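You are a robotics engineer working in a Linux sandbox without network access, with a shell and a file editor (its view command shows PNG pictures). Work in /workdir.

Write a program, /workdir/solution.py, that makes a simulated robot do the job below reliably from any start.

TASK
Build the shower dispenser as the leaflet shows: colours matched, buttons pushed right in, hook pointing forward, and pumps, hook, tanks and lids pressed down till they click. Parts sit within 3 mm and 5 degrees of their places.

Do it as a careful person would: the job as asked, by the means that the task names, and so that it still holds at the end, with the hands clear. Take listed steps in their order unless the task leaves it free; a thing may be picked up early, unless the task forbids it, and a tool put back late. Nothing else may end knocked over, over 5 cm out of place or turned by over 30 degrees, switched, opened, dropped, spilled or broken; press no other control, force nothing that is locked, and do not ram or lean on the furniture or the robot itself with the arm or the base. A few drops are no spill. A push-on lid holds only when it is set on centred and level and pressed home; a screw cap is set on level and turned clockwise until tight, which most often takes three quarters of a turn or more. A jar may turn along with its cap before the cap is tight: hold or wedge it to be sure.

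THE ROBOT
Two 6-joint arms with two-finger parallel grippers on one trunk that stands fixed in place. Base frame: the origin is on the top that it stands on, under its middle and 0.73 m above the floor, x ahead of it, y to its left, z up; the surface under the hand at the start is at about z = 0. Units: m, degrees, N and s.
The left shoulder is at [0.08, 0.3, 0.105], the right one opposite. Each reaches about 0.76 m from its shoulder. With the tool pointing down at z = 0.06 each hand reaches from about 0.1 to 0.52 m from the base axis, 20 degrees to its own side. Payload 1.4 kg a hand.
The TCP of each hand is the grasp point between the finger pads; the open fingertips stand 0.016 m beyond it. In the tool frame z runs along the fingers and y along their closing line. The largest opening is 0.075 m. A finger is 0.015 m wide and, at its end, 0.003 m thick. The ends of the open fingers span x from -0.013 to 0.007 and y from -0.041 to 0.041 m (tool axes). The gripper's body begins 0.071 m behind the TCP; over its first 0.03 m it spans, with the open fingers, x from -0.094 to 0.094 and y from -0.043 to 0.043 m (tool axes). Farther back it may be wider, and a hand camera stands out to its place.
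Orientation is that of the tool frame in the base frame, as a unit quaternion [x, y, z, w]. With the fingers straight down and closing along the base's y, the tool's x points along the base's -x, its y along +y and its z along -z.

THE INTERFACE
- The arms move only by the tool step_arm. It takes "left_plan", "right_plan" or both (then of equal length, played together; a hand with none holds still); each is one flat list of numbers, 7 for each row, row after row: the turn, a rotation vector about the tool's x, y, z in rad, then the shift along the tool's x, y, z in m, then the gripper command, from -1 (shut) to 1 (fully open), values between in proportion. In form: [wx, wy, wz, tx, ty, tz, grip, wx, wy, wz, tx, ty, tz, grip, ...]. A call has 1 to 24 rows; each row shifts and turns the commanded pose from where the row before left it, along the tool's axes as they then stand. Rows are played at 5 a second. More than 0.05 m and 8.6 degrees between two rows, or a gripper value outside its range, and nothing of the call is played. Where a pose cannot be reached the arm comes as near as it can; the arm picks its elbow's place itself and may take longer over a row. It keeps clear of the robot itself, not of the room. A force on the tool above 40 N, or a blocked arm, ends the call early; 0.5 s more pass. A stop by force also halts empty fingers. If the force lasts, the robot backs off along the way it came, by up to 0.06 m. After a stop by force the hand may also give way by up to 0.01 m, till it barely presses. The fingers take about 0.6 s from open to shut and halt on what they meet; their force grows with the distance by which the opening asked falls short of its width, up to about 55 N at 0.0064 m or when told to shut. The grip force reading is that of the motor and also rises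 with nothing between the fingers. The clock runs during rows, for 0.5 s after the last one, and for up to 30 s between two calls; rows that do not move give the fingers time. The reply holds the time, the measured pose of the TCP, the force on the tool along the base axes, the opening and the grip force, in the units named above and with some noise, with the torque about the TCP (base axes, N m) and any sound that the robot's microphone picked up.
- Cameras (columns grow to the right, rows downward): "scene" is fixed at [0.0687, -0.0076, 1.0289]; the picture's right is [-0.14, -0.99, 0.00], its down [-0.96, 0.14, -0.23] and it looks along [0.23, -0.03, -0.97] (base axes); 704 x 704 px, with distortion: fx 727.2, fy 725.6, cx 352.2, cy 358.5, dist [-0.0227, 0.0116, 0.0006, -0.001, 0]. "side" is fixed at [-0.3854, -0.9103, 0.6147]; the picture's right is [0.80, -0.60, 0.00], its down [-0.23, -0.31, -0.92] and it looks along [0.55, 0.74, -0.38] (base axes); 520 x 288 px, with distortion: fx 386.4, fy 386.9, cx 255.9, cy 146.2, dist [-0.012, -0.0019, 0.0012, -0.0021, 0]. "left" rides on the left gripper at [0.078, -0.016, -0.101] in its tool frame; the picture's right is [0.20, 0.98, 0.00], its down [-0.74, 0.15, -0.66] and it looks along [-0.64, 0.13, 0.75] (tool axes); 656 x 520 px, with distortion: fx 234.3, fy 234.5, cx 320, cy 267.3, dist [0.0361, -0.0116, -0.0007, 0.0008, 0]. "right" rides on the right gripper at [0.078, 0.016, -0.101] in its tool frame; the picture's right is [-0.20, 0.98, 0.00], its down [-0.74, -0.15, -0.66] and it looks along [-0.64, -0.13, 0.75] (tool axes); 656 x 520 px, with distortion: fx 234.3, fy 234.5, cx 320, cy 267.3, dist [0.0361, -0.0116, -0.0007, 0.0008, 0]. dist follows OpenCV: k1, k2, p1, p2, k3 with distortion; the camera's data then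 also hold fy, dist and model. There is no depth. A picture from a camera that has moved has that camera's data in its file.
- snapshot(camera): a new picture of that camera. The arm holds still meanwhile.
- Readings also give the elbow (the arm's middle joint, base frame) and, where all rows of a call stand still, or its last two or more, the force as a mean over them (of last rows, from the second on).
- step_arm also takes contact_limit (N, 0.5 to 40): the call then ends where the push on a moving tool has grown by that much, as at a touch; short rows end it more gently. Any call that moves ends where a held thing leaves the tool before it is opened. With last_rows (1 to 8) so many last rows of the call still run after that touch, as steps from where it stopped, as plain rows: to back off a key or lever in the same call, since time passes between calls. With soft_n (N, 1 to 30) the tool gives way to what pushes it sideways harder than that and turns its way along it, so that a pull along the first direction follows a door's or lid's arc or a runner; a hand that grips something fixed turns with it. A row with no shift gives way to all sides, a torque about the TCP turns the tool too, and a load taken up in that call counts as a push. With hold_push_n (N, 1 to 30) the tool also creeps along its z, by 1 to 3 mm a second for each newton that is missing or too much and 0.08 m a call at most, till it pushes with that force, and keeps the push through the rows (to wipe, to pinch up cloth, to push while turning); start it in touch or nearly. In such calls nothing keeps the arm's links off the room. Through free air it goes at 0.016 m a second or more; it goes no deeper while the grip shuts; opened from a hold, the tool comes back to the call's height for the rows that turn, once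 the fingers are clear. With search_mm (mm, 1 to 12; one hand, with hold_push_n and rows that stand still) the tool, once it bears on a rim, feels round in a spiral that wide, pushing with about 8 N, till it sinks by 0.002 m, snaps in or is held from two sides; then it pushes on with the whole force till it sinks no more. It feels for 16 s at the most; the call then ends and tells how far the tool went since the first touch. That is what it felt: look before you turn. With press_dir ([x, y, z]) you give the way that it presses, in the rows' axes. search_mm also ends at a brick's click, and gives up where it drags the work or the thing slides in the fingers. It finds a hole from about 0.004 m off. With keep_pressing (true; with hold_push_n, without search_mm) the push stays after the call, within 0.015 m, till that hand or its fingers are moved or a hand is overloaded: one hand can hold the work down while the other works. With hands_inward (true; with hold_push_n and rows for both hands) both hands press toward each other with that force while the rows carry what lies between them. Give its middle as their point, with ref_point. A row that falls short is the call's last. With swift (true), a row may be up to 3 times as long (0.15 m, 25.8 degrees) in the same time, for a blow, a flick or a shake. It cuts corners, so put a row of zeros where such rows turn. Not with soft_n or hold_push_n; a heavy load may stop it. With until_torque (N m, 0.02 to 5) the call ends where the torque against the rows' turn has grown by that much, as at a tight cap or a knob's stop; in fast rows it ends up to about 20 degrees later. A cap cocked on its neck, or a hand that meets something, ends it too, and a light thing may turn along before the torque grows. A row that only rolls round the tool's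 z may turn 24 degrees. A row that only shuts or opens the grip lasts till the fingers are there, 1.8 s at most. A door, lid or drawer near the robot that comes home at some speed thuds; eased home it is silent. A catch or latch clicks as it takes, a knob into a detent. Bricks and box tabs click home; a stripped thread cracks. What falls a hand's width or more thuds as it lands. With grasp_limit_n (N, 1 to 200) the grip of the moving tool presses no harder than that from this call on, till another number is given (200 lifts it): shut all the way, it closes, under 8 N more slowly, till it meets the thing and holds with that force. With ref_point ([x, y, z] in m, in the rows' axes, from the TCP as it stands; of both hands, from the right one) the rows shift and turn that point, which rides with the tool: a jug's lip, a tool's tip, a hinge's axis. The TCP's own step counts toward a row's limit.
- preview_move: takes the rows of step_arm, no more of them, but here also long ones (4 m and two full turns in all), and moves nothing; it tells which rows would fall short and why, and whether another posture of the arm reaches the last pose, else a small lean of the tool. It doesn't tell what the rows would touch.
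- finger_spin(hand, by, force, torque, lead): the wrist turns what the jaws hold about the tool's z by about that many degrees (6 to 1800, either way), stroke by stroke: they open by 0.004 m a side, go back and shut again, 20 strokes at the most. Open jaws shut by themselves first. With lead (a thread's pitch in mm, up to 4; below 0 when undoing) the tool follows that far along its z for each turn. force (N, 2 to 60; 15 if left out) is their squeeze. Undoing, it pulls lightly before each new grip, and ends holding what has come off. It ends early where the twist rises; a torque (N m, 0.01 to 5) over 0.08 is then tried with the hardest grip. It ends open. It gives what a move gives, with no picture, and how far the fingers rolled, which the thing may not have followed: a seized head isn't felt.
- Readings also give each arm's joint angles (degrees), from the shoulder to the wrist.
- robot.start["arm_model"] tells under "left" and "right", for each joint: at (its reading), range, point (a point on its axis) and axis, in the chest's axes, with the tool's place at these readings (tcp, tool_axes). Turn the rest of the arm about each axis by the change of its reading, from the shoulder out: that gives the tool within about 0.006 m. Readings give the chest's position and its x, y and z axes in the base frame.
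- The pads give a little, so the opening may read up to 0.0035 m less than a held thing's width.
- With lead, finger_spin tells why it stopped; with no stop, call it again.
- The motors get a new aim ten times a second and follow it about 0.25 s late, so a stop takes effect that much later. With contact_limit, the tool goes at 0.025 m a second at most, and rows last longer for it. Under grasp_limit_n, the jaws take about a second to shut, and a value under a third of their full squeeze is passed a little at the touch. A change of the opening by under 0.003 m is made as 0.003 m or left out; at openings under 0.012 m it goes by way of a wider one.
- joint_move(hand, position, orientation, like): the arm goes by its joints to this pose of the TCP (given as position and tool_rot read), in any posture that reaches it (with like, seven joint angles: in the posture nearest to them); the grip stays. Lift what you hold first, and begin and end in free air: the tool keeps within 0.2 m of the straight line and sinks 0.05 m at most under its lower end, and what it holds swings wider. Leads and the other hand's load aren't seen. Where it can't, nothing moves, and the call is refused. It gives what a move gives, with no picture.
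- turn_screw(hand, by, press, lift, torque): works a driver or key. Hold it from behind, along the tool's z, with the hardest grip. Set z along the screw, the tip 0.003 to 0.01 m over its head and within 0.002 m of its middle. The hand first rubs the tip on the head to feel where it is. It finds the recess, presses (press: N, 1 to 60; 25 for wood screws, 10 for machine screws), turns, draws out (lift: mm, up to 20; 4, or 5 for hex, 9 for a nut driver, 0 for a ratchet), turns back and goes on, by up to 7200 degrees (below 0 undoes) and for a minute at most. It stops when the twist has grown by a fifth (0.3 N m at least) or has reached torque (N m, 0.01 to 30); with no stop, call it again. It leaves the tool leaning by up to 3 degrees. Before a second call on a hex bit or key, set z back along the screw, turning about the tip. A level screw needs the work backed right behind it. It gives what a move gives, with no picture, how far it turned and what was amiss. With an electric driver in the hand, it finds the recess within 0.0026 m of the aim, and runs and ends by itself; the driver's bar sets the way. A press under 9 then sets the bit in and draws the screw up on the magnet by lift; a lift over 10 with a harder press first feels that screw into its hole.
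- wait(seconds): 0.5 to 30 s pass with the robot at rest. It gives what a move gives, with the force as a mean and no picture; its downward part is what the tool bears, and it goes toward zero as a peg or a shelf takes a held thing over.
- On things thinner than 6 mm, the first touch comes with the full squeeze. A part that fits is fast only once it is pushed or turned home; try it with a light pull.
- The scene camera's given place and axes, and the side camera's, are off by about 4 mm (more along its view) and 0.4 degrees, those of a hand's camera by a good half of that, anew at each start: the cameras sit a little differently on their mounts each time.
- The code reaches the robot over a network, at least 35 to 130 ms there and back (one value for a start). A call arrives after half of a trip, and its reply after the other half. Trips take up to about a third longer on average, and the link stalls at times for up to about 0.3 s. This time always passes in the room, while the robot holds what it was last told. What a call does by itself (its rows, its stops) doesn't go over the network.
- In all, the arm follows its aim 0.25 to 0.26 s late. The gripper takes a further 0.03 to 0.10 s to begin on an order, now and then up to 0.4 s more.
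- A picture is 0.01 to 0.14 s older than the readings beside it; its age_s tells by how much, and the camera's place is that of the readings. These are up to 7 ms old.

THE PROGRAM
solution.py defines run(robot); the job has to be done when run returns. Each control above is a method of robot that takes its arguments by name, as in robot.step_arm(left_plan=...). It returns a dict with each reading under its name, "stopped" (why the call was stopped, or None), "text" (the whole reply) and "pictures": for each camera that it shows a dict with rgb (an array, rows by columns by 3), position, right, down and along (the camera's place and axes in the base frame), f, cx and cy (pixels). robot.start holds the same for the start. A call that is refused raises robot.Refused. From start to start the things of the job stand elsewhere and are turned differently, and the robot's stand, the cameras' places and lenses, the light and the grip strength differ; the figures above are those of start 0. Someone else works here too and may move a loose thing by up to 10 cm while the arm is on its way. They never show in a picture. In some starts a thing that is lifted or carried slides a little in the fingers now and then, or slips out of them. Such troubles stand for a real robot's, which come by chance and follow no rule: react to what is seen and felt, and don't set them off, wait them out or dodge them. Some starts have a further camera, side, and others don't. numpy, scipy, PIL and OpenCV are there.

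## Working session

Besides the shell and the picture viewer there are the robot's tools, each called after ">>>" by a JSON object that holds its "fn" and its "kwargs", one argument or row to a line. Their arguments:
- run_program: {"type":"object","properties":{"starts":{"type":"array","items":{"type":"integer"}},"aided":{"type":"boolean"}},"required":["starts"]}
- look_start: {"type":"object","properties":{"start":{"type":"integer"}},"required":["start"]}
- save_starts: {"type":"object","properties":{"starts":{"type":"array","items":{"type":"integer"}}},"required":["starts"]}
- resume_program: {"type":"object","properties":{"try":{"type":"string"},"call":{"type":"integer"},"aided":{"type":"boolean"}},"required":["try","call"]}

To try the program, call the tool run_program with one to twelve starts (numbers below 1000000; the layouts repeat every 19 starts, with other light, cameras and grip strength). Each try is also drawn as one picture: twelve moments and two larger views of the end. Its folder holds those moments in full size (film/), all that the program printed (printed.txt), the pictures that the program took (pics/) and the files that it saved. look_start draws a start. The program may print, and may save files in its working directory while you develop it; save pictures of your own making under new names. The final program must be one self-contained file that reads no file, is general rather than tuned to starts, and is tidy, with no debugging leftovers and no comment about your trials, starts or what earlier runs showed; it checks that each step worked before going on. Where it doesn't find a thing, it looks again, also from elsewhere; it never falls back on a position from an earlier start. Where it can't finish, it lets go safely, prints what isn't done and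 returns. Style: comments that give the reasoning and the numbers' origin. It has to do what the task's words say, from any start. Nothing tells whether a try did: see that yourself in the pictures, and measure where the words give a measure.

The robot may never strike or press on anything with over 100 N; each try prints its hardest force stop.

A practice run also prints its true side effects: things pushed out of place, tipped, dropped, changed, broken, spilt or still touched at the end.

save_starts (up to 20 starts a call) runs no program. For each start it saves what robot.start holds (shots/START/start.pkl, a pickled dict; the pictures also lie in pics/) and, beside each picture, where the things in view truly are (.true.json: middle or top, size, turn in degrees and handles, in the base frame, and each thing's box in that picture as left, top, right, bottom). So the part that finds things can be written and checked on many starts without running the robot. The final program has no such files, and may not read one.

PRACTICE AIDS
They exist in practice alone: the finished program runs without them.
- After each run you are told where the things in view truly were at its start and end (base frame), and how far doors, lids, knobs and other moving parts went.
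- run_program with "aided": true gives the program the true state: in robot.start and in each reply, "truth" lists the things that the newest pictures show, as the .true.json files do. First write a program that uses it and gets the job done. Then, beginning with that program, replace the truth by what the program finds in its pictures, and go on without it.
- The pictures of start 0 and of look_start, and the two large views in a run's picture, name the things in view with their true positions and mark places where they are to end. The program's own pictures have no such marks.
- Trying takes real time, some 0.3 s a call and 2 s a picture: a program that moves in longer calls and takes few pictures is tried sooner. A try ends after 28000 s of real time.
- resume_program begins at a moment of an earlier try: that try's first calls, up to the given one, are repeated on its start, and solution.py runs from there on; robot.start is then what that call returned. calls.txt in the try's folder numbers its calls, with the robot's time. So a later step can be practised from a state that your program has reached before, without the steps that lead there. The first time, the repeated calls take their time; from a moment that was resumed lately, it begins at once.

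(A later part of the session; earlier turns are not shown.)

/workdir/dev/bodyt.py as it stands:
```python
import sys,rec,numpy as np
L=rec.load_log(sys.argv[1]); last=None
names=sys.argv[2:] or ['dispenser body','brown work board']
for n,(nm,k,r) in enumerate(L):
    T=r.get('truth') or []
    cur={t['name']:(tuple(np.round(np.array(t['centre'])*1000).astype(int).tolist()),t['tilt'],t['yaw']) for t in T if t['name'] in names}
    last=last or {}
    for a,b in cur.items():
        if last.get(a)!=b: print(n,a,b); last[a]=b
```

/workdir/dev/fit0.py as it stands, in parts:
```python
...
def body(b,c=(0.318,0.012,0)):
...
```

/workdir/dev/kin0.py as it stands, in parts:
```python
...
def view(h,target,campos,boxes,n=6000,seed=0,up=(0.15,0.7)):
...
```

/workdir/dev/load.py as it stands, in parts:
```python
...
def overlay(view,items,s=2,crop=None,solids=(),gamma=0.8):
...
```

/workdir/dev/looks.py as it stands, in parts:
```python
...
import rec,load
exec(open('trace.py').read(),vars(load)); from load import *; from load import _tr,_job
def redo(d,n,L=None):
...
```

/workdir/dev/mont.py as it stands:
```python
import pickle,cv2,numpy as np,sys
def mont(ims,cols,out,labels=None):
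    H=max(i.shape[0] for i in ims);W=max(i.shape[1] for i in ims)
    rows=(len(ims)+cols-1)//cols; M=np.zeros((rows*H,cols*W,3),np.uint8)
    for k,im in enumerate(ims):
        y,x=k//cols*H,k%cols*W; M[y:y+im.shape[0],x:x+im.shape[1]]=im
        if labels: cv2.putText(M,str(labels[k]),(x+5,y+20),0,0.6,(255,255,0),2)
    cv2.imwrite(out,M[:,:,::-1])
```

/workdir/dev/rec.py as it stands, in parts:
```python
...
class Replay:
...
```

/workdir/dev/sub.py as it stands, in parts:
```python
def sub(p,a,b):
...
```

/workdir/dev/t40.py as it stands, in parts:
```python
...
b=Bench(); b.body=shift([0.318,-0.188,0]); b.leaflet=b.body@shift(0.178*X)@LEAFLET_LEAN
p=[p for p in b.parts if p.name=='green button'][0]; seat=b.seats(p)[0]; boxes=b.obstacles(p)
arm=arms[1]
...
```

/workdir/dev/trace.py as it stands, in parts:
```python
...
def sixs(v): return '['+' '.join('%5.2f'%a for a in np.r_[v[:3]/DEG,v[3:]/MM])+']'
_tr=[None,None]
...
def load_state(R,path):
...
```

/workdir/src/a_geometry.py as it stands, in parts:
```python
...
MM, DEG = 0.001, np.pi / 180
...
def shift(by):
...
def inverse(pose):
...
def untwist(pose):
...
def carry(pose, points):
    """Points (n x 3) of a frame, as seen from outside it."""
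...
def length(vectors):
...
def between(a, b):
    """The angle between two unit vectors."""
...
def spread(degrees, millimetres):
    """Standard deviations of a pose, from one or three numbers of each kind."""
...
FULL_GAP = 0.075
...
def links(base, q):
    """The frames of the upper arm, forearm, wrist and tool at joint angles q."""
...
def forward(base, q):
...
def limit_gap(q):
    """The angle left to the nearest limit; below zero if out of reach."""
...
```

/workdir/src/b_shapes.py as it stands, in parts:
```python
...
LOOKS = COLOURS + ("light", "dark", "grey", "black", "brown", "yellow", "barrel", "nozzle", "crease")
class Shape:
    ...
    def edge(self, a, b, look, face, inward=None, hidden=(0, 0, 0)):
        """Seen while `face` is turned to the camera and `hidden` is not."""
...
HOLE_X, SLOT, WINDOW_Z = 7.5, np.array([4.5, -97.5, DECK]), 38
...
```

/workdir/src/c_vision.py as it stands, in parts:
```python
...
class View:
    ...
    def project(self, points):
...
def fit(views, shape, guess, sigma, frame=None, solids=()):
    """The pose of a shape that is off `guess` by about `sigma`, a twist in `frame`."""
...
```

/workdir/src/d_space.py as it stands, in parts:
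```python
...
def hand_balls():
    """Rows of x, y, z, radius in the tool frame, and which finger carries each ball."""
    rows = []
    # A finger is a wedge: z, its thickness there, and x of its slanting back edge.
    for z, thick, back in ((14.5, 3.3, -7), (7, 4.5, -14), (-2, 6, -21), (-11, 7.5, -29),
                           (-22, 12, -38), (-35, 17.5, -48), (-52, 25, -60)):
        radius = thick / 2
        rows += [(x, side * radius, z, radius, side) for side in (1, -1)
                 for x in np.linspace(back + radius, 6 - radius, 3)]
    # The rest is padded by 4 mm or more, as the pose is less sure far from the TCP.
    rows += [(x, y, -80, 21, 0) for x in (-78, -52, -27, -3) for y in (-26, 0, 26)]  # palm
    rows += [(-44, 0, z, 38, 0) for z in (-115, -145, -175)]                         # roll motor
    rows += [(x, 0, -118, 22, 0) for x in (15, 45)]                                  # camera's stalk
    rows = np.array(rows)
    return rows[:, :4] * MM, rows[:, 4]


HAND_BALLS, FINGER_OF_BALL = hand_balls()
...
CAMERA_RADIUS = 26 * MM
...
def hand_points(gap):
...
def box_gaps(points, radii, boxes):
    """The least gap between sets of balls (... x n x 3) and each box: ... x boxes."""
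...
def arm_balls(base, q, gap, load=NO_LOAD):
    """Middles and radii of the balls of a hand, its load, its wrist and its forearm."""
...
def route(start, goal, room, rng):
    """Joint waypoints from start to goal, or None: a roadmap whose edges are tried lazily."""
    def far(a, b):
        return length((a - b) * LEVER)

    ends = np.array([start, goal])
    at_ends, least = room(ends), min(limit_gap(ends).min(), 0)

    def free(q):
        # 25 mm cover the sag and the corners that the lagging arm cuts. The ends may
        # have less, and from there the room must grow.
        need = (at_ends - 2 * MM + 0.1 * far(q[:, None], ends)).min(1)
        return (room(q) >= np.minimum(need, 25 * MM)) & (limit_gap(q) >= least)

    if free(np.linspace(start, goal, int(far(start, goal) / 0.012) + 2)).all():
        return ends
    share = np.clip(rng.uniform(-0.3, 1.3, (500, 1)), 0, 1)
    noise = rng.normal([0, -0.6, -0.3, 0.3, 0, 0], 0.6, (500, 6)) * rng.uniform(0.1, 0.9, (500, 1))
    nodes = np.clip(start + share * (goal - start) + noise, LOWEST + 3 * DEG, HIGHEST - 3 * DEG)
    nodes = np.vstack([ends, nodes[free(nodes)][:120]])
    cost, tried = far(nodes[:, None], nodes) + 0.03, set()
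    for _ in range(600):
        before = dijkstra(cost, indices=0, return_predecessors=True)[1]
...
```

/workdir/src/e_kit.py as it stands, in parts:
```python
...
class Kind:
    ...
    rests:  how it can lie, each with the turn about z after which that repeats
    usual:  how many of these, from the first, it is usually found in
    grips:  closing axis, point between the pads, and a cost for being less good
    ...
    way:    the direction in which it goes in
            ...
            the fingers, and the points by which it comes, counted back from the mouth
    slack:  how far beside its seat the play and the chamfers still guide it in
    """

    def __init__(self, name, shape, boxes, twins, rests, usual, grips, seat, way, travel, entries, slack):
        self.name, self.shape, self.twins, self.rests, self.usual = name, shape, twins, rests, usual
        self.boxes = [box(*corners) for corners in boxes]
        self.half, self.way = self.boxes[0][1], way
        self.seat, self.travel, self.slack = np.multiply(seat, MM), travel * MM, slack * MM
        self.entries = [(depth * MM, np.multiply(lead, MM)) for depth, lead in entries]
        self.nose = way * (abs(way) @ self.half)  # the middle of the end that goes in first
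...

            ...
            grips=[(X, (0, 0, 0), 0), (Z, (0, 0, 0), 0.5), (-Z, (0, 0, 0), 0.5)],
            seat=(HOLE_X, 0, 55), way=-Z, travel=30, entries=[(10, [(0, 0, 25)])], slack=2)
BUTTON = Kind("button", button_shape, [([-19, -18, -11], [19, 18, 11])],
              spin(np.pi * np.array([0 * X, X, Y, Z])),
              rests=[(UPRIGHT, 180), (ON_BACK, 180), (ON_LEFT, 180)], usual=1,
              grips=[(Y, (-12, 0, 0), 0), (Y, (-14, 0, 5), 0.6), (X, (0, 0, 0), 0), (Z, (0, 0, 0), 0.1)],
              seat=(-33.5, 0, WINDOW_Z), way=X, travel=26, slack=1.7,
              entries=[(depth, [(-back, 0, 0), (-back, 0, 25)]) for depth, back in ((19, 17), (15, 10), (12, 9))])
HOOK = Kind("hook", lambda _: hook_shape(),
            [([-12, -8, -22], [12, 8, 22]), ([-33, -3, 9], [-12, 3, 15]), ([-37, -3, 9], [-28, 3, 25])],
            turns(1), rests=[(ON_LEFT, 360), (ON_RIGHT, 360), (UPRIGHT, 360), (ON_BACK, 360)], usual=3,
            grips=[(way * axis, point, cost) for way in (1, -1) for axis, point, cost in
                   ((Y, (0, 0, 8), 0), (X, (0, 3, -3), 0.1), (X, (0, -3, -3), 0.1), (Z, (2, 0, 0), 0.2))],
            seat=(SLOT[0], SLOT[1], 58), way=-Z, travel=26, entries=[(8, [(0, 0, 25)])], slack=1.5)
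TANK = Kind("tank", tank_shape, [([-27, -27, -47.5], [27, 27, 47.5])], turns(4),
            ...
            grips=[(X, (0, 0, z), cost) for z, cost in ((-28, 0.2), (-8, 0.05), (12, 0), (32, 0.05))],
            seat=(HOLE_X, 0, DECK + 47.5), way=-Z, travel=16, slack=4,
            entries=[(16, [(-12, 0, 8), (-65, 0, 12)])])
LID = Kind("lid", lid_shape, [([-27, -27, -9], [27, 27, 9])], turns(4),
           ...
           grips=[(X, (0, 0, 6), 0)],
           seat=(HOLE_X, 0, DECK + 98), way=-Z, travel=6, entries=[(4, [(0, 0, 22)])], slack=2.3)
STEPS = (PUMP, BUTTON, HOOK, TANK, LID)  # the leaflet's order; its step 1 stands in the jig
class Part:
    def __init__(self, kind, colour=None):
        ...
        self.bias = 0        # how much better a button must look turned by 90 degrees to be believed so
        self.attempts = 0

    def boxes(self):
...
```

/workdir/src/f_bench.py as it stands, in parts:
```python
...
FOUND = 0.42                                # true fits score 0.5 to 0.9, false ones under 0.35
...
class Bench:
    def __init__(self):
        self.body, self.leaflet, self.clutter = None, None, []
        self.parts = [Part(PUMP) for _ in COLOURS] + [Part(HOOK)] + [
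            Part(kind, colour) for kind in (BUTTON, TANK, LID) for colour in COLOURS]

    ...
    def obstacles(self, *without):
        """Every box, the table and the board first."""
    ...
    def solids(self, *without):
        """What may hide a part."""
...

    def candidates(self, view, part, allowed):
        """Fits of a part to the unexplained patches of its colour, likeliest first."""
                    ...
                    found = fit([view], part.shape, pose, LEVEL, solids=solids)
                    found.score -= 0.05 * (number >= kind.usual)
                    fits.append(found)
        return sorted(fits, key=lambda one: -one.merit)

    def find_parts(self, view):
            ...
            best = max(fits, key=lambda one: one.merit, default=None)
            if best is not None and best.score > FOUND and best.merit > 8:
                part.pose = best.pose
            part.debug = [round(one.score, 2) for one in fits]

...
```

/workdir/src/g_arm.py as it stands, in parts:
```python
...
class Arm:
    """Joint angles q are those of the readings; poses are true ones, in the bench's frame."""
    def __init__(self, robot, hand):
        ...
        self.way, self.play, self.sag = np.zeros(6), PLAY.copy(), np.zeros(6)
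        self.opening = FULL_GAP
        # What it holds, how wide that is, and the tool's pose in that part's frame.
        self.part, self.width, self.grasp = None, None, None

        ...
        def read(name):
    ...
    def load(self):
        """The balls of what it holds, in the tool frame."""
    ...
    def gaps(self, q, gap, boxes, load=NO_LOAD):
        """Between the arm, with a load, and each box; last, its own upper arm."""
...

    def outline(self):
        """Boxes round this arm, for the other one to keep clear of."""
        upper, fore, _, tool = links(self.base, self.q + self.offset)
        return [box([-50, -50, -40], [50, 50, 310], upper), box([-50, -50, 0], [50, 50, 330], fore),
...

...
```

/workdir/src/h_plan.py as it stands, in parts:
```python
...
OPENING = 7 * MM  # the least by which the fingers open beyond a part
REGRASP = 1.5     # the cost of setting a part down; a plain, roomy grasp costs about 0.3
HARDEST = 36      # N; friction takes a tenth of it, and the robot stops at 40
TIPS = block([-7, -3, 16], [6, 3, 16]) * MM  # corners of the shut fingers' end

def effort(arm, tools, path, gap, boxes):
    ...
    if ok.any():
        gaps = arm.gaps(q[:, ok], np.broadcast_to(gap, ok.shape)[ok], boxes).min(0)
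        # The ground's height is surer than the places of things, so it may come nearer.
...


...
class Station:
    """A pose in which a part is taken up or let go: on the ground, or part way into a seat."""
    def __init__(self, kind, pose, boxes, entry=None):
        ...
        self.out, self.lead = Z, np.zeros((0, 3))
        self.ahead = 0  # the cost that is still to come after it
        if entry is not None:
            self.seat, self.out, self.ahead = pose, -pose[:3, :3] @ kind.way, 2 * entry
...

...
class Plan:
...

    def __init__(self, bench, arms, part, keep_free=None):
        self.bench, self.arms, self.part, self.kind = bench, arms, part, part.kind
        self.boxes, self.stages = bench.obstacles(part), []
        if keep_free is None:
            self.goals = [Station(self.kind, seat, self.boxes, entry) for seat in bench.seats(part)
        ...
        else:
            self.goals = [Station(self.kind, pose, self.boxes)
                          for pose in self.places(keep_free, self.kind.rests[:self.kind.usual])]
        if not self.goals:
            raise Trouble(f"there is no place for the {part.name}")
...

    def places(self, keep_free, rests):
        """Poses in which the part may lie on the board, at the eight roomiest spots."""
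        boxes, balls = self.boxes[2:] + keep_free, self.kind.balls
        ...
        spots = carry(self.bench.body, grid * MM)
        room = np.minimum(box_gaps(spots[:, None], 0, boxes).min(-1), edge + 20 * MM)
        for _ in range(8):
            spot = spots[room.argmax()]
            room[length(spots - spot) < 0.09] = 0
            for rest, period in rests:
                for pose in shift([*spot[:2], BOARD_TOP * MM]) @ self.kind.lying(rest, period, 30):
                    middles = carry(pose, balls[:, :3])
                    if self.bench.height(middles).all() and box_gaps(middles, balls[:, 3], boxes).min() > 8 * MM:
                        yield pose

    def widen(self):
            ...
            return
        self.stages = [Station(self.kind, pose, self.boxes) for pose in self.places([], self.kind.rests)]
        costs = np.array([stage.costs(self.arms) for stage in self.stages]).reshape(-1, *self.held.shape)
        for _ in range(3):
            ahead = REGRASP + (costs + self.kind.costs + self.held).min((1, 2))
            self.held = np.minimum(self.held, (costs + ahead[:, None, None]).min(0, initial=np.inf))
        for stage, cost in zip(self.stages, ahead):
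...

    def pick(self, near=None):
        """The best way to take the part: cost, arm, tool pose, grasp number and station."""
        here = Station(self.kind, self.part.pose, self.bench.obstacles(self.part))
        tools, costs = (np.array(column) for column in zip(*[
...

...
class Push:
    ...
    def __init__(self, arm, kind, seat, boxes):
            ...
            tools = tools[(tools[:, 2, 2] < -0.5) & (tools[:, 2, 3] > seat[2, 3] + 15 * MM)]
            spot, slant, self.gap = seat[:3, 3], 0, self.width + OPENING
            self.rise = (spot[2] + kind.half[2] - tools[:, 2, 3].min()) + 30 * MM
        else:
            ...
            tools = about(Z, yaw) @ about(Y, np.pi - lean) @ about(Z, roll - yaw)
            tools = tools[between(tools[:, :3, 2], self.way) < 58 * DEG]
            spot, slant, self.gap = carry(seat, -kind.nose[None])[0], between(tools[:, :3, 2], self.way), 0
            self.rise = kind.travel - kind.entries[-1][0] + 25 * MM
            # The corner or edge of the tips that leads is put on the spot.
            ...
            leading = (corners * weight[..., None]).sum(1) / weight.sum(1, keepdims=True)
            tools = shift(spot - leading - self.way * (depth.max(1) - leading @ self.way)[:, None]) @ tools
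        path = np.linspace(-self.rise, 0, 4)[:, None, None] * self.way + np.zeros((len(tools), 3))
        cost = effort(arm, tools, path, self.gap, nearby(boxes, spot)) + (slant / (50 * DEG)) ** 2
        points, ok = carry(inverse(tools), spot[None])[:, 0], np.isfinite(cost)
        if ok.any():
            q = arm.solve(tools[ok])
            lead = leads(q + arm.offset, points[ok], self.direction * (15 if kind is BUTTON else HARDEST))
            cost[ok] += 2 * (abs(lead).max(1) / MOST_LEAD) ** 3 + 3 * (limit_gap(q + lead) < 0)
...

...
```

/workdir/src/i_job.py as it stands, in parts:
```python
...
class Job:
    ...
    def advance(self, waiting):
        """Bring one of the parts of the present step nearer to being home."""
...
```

```bash
cd /workdir/dev; cat > t45.py <<'E'
from load import *
import rec,load
exec(open('trace.py').read(),vars(load)); from load import *; from load import _tr,_job
d='../runs/016_start35'; R=rec.Replay(d); R.n=62; _tr[:]=[None,R]
job=load_state(R,d+'/st/state_62.pkl'); load.save_state=lambda *a:None
old=Arm.send
def send(s,aims,**k):
    if s.hand=='left':
        boxes=job.boxes(s)
        for q in aims:
            g=s.gaps(np.array(q),s.opening,boxes); P=forward(s.base,q+s.offset)
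            pts,rad=arm_balls(s.base,q+s.offset,0,np.array([[*s.mount[:3,3],CAMERA_RADIUS]])); gb=np.array([box_gaps(p[None],r,boxes[2:4]).min() for p,r in zip(pts,rad)])
            print(np.round(q/DEG).astype(int),np.round(P[:3,3]/MM),'min %.0f box %d'%(g.min()/MM,g.argmin()),'body %.0f ball %d/%d'%(gb.min()/MM,gb.argmin(),len(HAND_BALLS)))
    return old(s,aims,**k)
Arm.send=send
try: job.advance([p for p in job.bench.parts if p.name=='green button'])
except BaseException as e: print(repr(e))
print(job.arms[0].errors/np.r_[[DEG]*6,[MM]*3,[DEG]*6])
E
python3 t45.py 2>&1 | tail -42
```

```text
[ 27  16  66  61 -19  -2] [416. 544. 232.] min 176 box 14 body 519 ball 63/59
[ 23  17  65  61 -20  -2] [435. 525. 227.] min 168 box 14 body 507 ball 59/59
[ 20  19  65  60 -21  -2] [453. 504. 222.] min 161 box 14 body 490 ball 59/59
[ 16  20  65  59 -22  -2] [471. 481. 216.] min 156 box 14 body 471 ball 59/59
[ 12  21  64  59 -23  -2] [486. 457. 211.] min 150 box 14 body 452 ball 59/59
[  8  23  64  58 -24  -2] [501. 431. 206.] min 144 box 14 body 432 ball 59/59
[  4  24  63  57 -25  -2] [513. 404. 200.] min 137 box 14 body 411 ball 59/59
[  1  25  63  56 -26  -2] [524. 376. 194.] min 131 box 14 body 389 ball 59/59
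[ -3  27  62  56 -27  -2] [533. 347. 188.] min 125 box 14 body 366 ball 59/59
[ -7  28  62  55 -28  -2] [540. 317. 183.] min 119 box 14 body 342 ball 59/59
[-11  29  61  54 -29  -2] [545. 286. 177.] min 114 box 14 body 318 ball 59/59
[-15  31  61  54 -30  -2] [547. 255. 171.] min 110 box 14 body 294 ball 59/59
[-18  32  60  53 -31  -2] [548. 224. 165.] min 107 box 14 body 269 ball 59/59
[-22  33  60  52 -32  -2] [547. 193. 159.] min 88 box 6 body 244 ball 59/59
[-26  35  60  52 -32  -2] [543. 162. 152.] min 67 box 6 body 218 ball 59/59
[-29  36  59  51 -33  -2] [538. 132. 146.] min 57 box 6 body 192 ball 59/59
[-33  37  59  50 -34  -2] [530. 102. 140.] min 56 box 6 body 167 ball 59/59
[-36  38  58  50 -35  -3] [521.  73. 134.] min 42 box 6 body 142 ball 59/59
[-40  40  58  49 -36  -3] [510.  45. 128.] min 33 box 6 body 117 ball 59/59
[-43  41  57  48 -37  -3] [497.  18. 122.] min 41 box 6 body 93 ball 59/59
[-47  42  57  48 -38  -3] [483.  -8. 116.] min 38 box 22 body 71 ball 59/59
[-50  43  57  47 -39  -3] [467. -33. 110.] min 30 box 23 body 50 ball 51/59
[-53  44  56  47 -39  -3] [451. -56. 104.] min 24 box 23 body 31 ball 51/59
[-56  45  56  46 -40  -3] [433. -78.  99.] min 17 box 3 body 17 ball 51/59
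[-59  46  56  46 -41  -3] [415. -99.  93.] min 9 box 3 body 9 ball 51/59
[-62  47  55  45 -42  -3] [ 396. -117.   88.] min 3 box 3 body 3 ball 41/59
[-65  48  55  45 -42  -3] [ 377. -135.   83.] min -8 box 3 body -8 ball 35/59
[-68  49  55  44 -43  -3] [ 358. -151.   77.] min -5 box 3 body -5 ball 25/59
[-70  50  54  44 -44  -3] [ 338. -165.   72.] min -4 box 3 body -4 ball 6/59
[-73  51  54  43 -44  -3] [ 319. -178.   68.] min -8 box 2 body -8 ball 5/59
[-75  52  54  43 -45  -3] [ 300. -189.   63.] min -13 box 2 body -13 ball 5/59
[-78  53  53  42 -46  -3] [ 281. -199.   59.] min -17 box 2 body -17 ball 5/59
[-80  54  53  42 -46  -3] [ 264. -208.   55.] min -9 box 2 body -9 ball 0/59
[-82  54  53  41 -47  -3] [ 246. -216.   51.] min -21 box 27 body 9 ball 0/59
[-84  55  53  41 -47  -3] [ 230. -223.   47.] min -34 box 27 body 25 ball 0/59
[-85  56  52  41 -48  -3] [ 215. -228.   44.] min -39 box 27 body 40 ball 0/59
[-87  56  52  41 -48  -3] [ 201. -233.   41.] min -43 box 27 body 55 ball 0/59
[-87  56  52  41 -48  -3] [ 201. -233.   41.] min -43 box 27 body 55 ball 0/59
[-87  56  52  41 -48  -3] [ 201. -233.   41.] min -43 box 27 body 55 ball 0/59
  67  186.8   TEXT left hand out of reach, approached as far as the arm can: row 12 (row 12: the arm would meet the other arm; short by 0.016 m and 1.0 degrees)
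Trouble('the left arm was stopped (out of reach)')
[-0.88  0.58  0.21  1.07 -1.7  -1.22 -2.81  5.09 -0.36 -0.12  0.2   0.13 -0.07  0.   -0.1 ]
```

```bash
cd /workdir/dev
cat > t46.py <<'E'
from looks import *
import looks
ims=[]
for d,n in (('../runs/016_start21',71),('../runs/016_start35',126)):
    job,arm,v=redo(d,n); p=[p for p in job.bench.parts if p.kind is HOOK][0]
    seat=job.bench.body@shift(np.array([4.5,-97.5,61])*MM)
    for blind in (0,0.6,1):
        v.blind=np.maximum(1.0*(np.array(LOOKS)=='crease'),blind)
        print(blind,[('%.2f/%d'%(f.score,f.count),sixs(untwist(inverse(seat)@f.pose))) for f in [fit([v],p.shape,shift(z*MM*Z)@seat,spread(1.5,[.6,.6,3.6]),solids=job.bench.solids(p)) for z in (0,10)]])
    p.pose=seat; s=4; im=overlay(v,[(p.shape,seat)],s,gamma=1); c=v.project(seat[None,:3,3]+[0,0,.01])[0]*s
    ims+= [cv2.getRectSubPix(im,(500,500),tuple(c)),cv2.getRectSubPix(overlay(v,[],s,gamma=1),(500,500),tuple(c))]
mont(ims,4,'../v/a.png',range(4))
E
python3 t46.py 2>&1 | cut -c1-220
```

```text
  71    0.0   reg right True 0.93/206 x2 [ 0.09  0.19 -0.28  1.73  0.31  0.42] 0.1s
0 [('0.18/78', '[ 0.45  0.69  1.40 -0.05 -0.06 -0.62]'), ('0.16/79', '[-0.20  0.48  1.28 -0.09  0.43  1.25]')]
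0.6 [('0.31/78', '[ 0.76  0.52  1.27  0.02  0.07 -0.51]'), ('0.30/79', '[ 0.63  0.43  1.26 -0.16  0.34  0.30]')]
1 [('0.38/78', '[ 1.06  0.51  1.01  0.08  0.14 -0.59]'), ('0.38/80', '[ 1.12  0.33  1.01 -0.02  0.39  0.07]')]
 126    0.0   reg right True 0.70/212 x2 [-0.32 -1.72  0.34 -0.13 -1.70 -1.18] 0.1s
0 [('0.12/79', '[ 0.33 -0.59 -0.77 -0.13 -0.13 -0.12]'), ('0.11/81', '[-0.20  0.50  1.59 -0.06  0.41  2.57]')]
0.6 [('0.39/79', '[ 1.01 -0.24  1.46 -0.26 -0.50 -0.71]'), ('0.37/80', '[ 0.45 -0.32  1.54 -0.63 -0.36  0.40]')]
1 [('0.49/79', '[ 1.15 -0.68  1.19 -0.28 -0.38 -0.38]'), ('0.50/80', '[ 0.21 -0.40  1.58 -0.65 -0.48  0.51]')]
```

View /workdir/v/a.png

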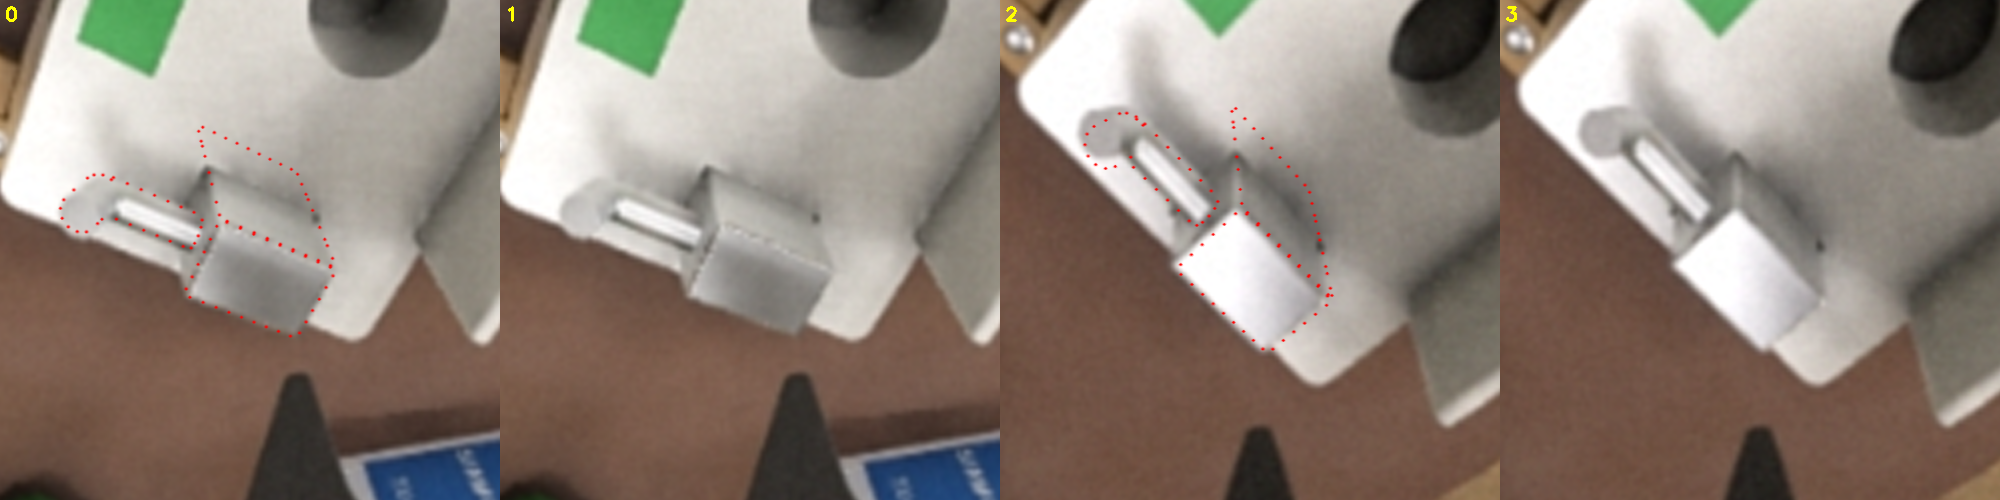

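```bash
cd /workdir/dev; cat sub.py; cp -r ../src /tmp/src_ctx6; python3 - <<'E'
from sub import sub
# ---- hand balls, route
sub('d_space.py','''    # A finger is a wedge: z, its thickness there, and x of its slanting back edge.
    for z, thick, back in ((14.5, 3.3, -7), (7, 4.5, -14), (-2, 6, -21), (-11, 7.5, -29),
                           (-22, 12, -38), (-35, 17.5, -48), (-52, 25, -60)):
        radius = thick / 2
        rows += [(x, side * radius, z, radius, side) for side in (1, -1)
                 for x in np.linspace(back + radius, 6 - radius, 3)]
''','''    # A finger is a wedge. Along its slanting back edge the balls lie close together,
    # or a box's edge would pass between them.
    for k, z in enumerate((14.5, 11, 7, 3, -2, -6, -11, -16, -22, -35, -52)):
        radius = np.interp(z, (-52, -11, 14.5), (25, 7.5, 3.3)) / 2
        back = np.interp(z, (-52, -22, 14.5), (-60, -38, -7))
        rows += [(x, side * radius, z, radius, side) for side in (1, -1)
                 for x in np.linspace(back + radius, 6 - radius, 1 if k in (1, 3, 5, 7) else 3)]
''')
sub('d_space.py','''    """Joint waypoints from start to goal, or None: a roadmap whose edges are tried lazily."""''',
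'''    """Joint waypoints from start to goal, or None: a roadmap whose edges are tried lazily.

    room(q) gives the gap to each obstacle.
    """''')
sub('d_space.py','''    at_ends, least = room(ends), min(limit_gap(ends).min(), 0)

    def free(q):
        # 25 mm cover the sag and the corners that the lagging arm cuts. The ends may
        # have less, and from there the room must grow.
        need = (at_ends - 2 * MM + 0.1 * far(q[:, None], ends)).min(1)
        return (room(q) >= np.minimum(need, 25 * MM)) & (limit_gap(q) >= least)
''','''    at_ends, least = room(ends), min(limit_gap(ends).min(), 0)
    at_ends = np.minimum(at_ends, np.maximum(at_ends.min(1, keepdims=True), 10 * MM)) - 2 * MM

    def free(q):
        # 25 mm cover the sag and the corners that the lagging arm cuts. The ends may
        # have less, and from there the room must grow.
        need = (at_ends + 0.12 * far(q[:, None], ends)[..., None]).min(1)
        return (room(q) >= np.minimum(need, 25 * MM)).all(1) & (limit_gap(q) >= least)
''')
# ---- kit
sub('e_kit.py','''    slack:  how far beside''','''    stays:  how far it must be in to stay when it is let go
    slack:  how far beside''')
sub('e_kit.py','''    def __init__(self, name, shape, boxes, twins, rests, usual, grips, seat, way, travel, entries, slack):
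''','''    def __init__(self, name, shape, boxes, twins, rests, usual, grips,
                 seat, way, travel, entries, stays, slack):
''')
sub('e_kit.py','''        self.seat, self.travel, self.slack = np.multiply(seat, MM), travel * MM, slack * MM
''','''        self.seat, self.travel = np.multiply(seat, MM), travel * MM
        self.stays, self.slack = stays * MM, slack * MM
''')
sub('e_kit.py','entries=[(10, [(0, 0, 25)])], slack=2)','entries=[(10, [(0, 0, 25)])], stays=5, slack=2)')
sub('e_kit.py','''              grips=[(Y, (-12, 0, 0), 0), (Y, (-14, 0, 5), 0.6), (X, (0, 0, 0), 0), (Z, (0, 0, 0), 0.1)],
              seat=(-33.5, 0, WINDOW_Z), way=X, travel=26, slack=1.7,
              entries=[(depth, [(-back, 0, 0), (-back, 0, 25)]) for depth, back in ((19, 17), (15, 10), (12, 9))])''',
'''              grips=[(Y, (-12, 0, 0), 0), (Y, (-14, 0, 5), 0.6), (Y, (-16, 0, 8), 1.5),
                     (X, (0, 0, 0), 0), (Z, (0, 0, 0), 0.1)],
              seat=(-38, 0, WINDOW_Z), way=X, travel=21.5, stays=11.5, slack=1.7,
              entries=[(depth, [(-back, 0, 0), (-back, 0, 25)]) for depth, back in ((19, 17), (16, 10), (14, 9))])''')
sub('e_kit.py','seat=(SLOT[0], SLOT[1], 58), way=-Z, travel=26, entries=[(8, [(0, 0, 25)])], slack=1.5)',
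 'seat=(SLOT[0], SLOT[1], 60), way=-Z, travel=24, entries=[(8, [(0, 0, 25)])], stays=4, slack=1.5)')
sub('e_kit.py','''travel=16, slack=4,
            entries=[(16, [(-12, 0, 8), (-65, 0, 12)])])''','''travel=16, stays=8, slack=4,
            entries=[(16, [(-12, 0, 8), (-65, 0, 12)]), (16, [(-8, 0, 8), (-20, 0, 25)])])''')
sub('e_kit.py','entries=[(4, [(0, 0, 22)])], slack=2.3)','entries=[(4, [(0, 0, 22)])], stays=2, slack=2.3)')
sub('e_kit.py','''        self.attempts = 0
''','''        self.attempts = self.presses = 0
''')
# ---- arm
sub('g_arm.py','''        self.opening = FULL_GAP
''','''        self.opening, self.neighbour = FULL_GAP, []  # the latter: boxes round the other arm, parked
''')
sub('g_arm.py','''    def outline(self):
        """Boxes round this arm, for the other one to keep clear of."""
        upper, fore, _, tool = links(self.base, self.q + self.offset)''','''    def outline(self, q):
        """Boxes round this arm, for the other one to keep clear of."""
        upper, fore, _, tool = links(self.base, q + self.offset)''')
# ---- plan
sub('h_plan.py','gaps = arm.gaps(q[:, ok], np.broadcast_to(gap, ok.shape)[ok], boxes).min(0)','gaps = arm.gaps(q[:, ok], np.broadcast_to(gap, ok.shape)[ok], boxes + arm.neighbour).min(0)')
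sub('h_plan.py','''        self.ahead = 0  # the cost that is still to come after it
''','''        self.ahead = 0  # the cost of using it, and of what is still to come after it
''')
sub('h_plan.py','''    def __init__(self, bench, arms, part, keep_free=None):
        self.bench, self.arms, self.part, self.kind = bench, arms, part, part.kind
        self.boxes, self.stages = bench.obstacles(part), []
''','''    def __init__(self, bench, arms, part, keep_free=None, ignore=None):
        self.bench, self.arms, self.part, self.kind = bench, arms, part, part.kind
        self.boxes, self.stages = bench.obstacles(part, ignore), []
        self.without = part, ignore
''')
sub('h_plan.py','''            self.goals = [Station(self.kind, pose, self.boxes)
                          for pose in self.places(keep_free, self.kind.rests[:self.kind.usual])]
''','''            self.goals = list(self.places(keep_free, self.kind.rests[:self.kind.usual]))
''')
sub('h_plan.py','''        """Poses in which the part may lie on the board, at the eight roomiest spots."""''',
'''        """Stations at eight roomy spots on the board. Near the body, a hand's place is surest."""''')
sub('h_plan.py','''        room = np.minimum(box_gaps(spots[:, None], 0, boxes).min(-1), edge + 20 * MM)
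        for _ in range(8):
            spot = spots[room.argmax()]
            room[length(spots - spot) < 0.09] = 0
''','''        room = np.minimum(box_gaps(spots[:, None], 0, boxes).min(-1), edge + 20 * MM)
        room = np.minimum(room, 0.07) - 0.03 * length(grid) * MM
        for _ in range(8):
            spot, remote = spots[room.argmax()], length(grid[room.argmax()]) / 330
            room[length(spots - spot) < 0.09] = -1
''')
sub('h_plan.py','''                        yield pose
''','''                        station = Station(self.kind, pose, self.boxes)
                        station.ahead = remote ** 2
                        yield station
''')
sub('h_plan.py','''        self.stages = [Station(self.kind, pose, self.boxes) for pose in self.places([], self.kind.rests)]
        costs = np.array([stage.costs(self.arms) for stage in self.stages]).reshape(-1, *self.held.shape)
        for _ in range(3):
            ahead = REGRASP + (costs + self.kind.costs + self.held).min((1, 2))
''','''        self.stages = list(self.places([], self.kind.rests))
        costs = np.array([stage.costs(self.arms) for stage in self.stages]).reshape(-1, *self.held.shape)
        own = REGRASP + np.array([stage.ahead for stage in self.stages])
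        for _ in range(3):
            ahead = own + (costs + self.kind.costs + self.held).min((1, 2))
''')
sub('h_plan.py','here = Station(self.kind, self.part.pose, self.bench.obstacles(self.part))','here = Station(self.kind, self.part.pose, self.bench.obstacles(*self.without))')
sub('h_plan.py','''HARDEST = 36      # N; friction takes a tenth of it, and the robot stops at 40
''','''FIRM, LIGHT = 36, 6  # N, as commanded: for most catches, and for a button, which only slides
''')
sub('h_plan.py','''            tools = tools[between(tools[:, :3, 2], self.way) < 58 * DEG]
            spot, slant, self.gap = carry(seat, -kind.nose[None])[0], between(tools[:, :3, 2], self.way), 0
''','''            tools = tools[between(tools[:, :3, 2], self.way) < (88 if kind is BUTTON else 58) * DEG]
            spot, self.gap = carry(seat, -kind.nose[None])[0], 0
''')
sub('h_plan.py','''            spot, slant, self.gap = seat[:3, 3], 0, self.width + OPENING
''','''            spot, self.gap = seat[:3, 3], self.width + OPENING
''')
sub('h_plan.py','''(depth.max(1) - leading @ self.way)[:, None]) @ tools
''','''(depth.max(1) - leading @ self.way)[:, None]) @ tools
            balls = carry(inverse(seat) @ tools, hand_points(0))  # nothing else may touch first
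            tools = tools[box_gaps(balls, HAND_BALLS[:, 3], kind.boxes).min(1) > -MM]
        slant = between(tools[:, :3, 2], self.way)
''')
sub('h_plan.py','''+ (slant / (50 * DEG)) ** 2
''','''+ (slant / (60 * DEG)) ** 2
''')
sub('h_plan.py','(15 if kind is BUTTON else HARDEST)','(LIGHT if kind is BUTTON else FIRM)')
# ---- bench
sub('f_bench.py','''        self.body, self.leaflet, self.clutter = None, None, []
''','''        self.body, self.leaflet, self.clutter = None, None, []
        self.ghosts = []  # kinds and places that a close look has shown to be empty
''')
sub('f_bench.py','''                    found.score -= 0.05 * (number >= kind.usual)
''','''                    found.score -= 0.05 * (number >= kind.usual) + self.mistrust(part, found.pose)
''')
sub('f_bench.py','''            if best is not None and best.score > FOUND and best.merit > 8:
''','''            if best is not None and best.score - self.mistrust(part, best.pose) > FOUND and best.merit > 8:
''')
sub('f_bench.py','''    def candidates(self''','''    def mistrust(self, part, pose):
        """What is taken off a fit's score where such a part has been sought in vain."""
        return 0.15 * sum(kind is part.kind and length(place - pose[:3, 3]) < 0.02 for kind, place in self.ghosts)

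    def in_seat(self, view, part, seat):
        """The best fit of a part anywhere along its way into a seat."""
        kind, out = part.kind, -seat[:3, :3] @ part.kind.way
        if kind is HOOK:  # chrome on the white deck has no look of its own
            view.blind = np.ones_like(view.blind)
        sigma, solids = spread(1.5, 0.6 + 3 * abs(kind.way)), self.solids(part)
        return max((fit([view], part.shape, shift(out * proud) @ seat, sigma, solids=solids)
                    for proud in np.arange(0, kind.travel, 5 * MM)), key=lambda one: one.merit)

    def candidates(self''')
E
```

```text
def sub(p,a,b):
    p='/workdir/src/'+p if '/' not in p else p
    s=open(p).read(); assert s.count(a)==1,(p,a[:60],s.count(a)); open(p,'w').write(s.replace(a,b))
```

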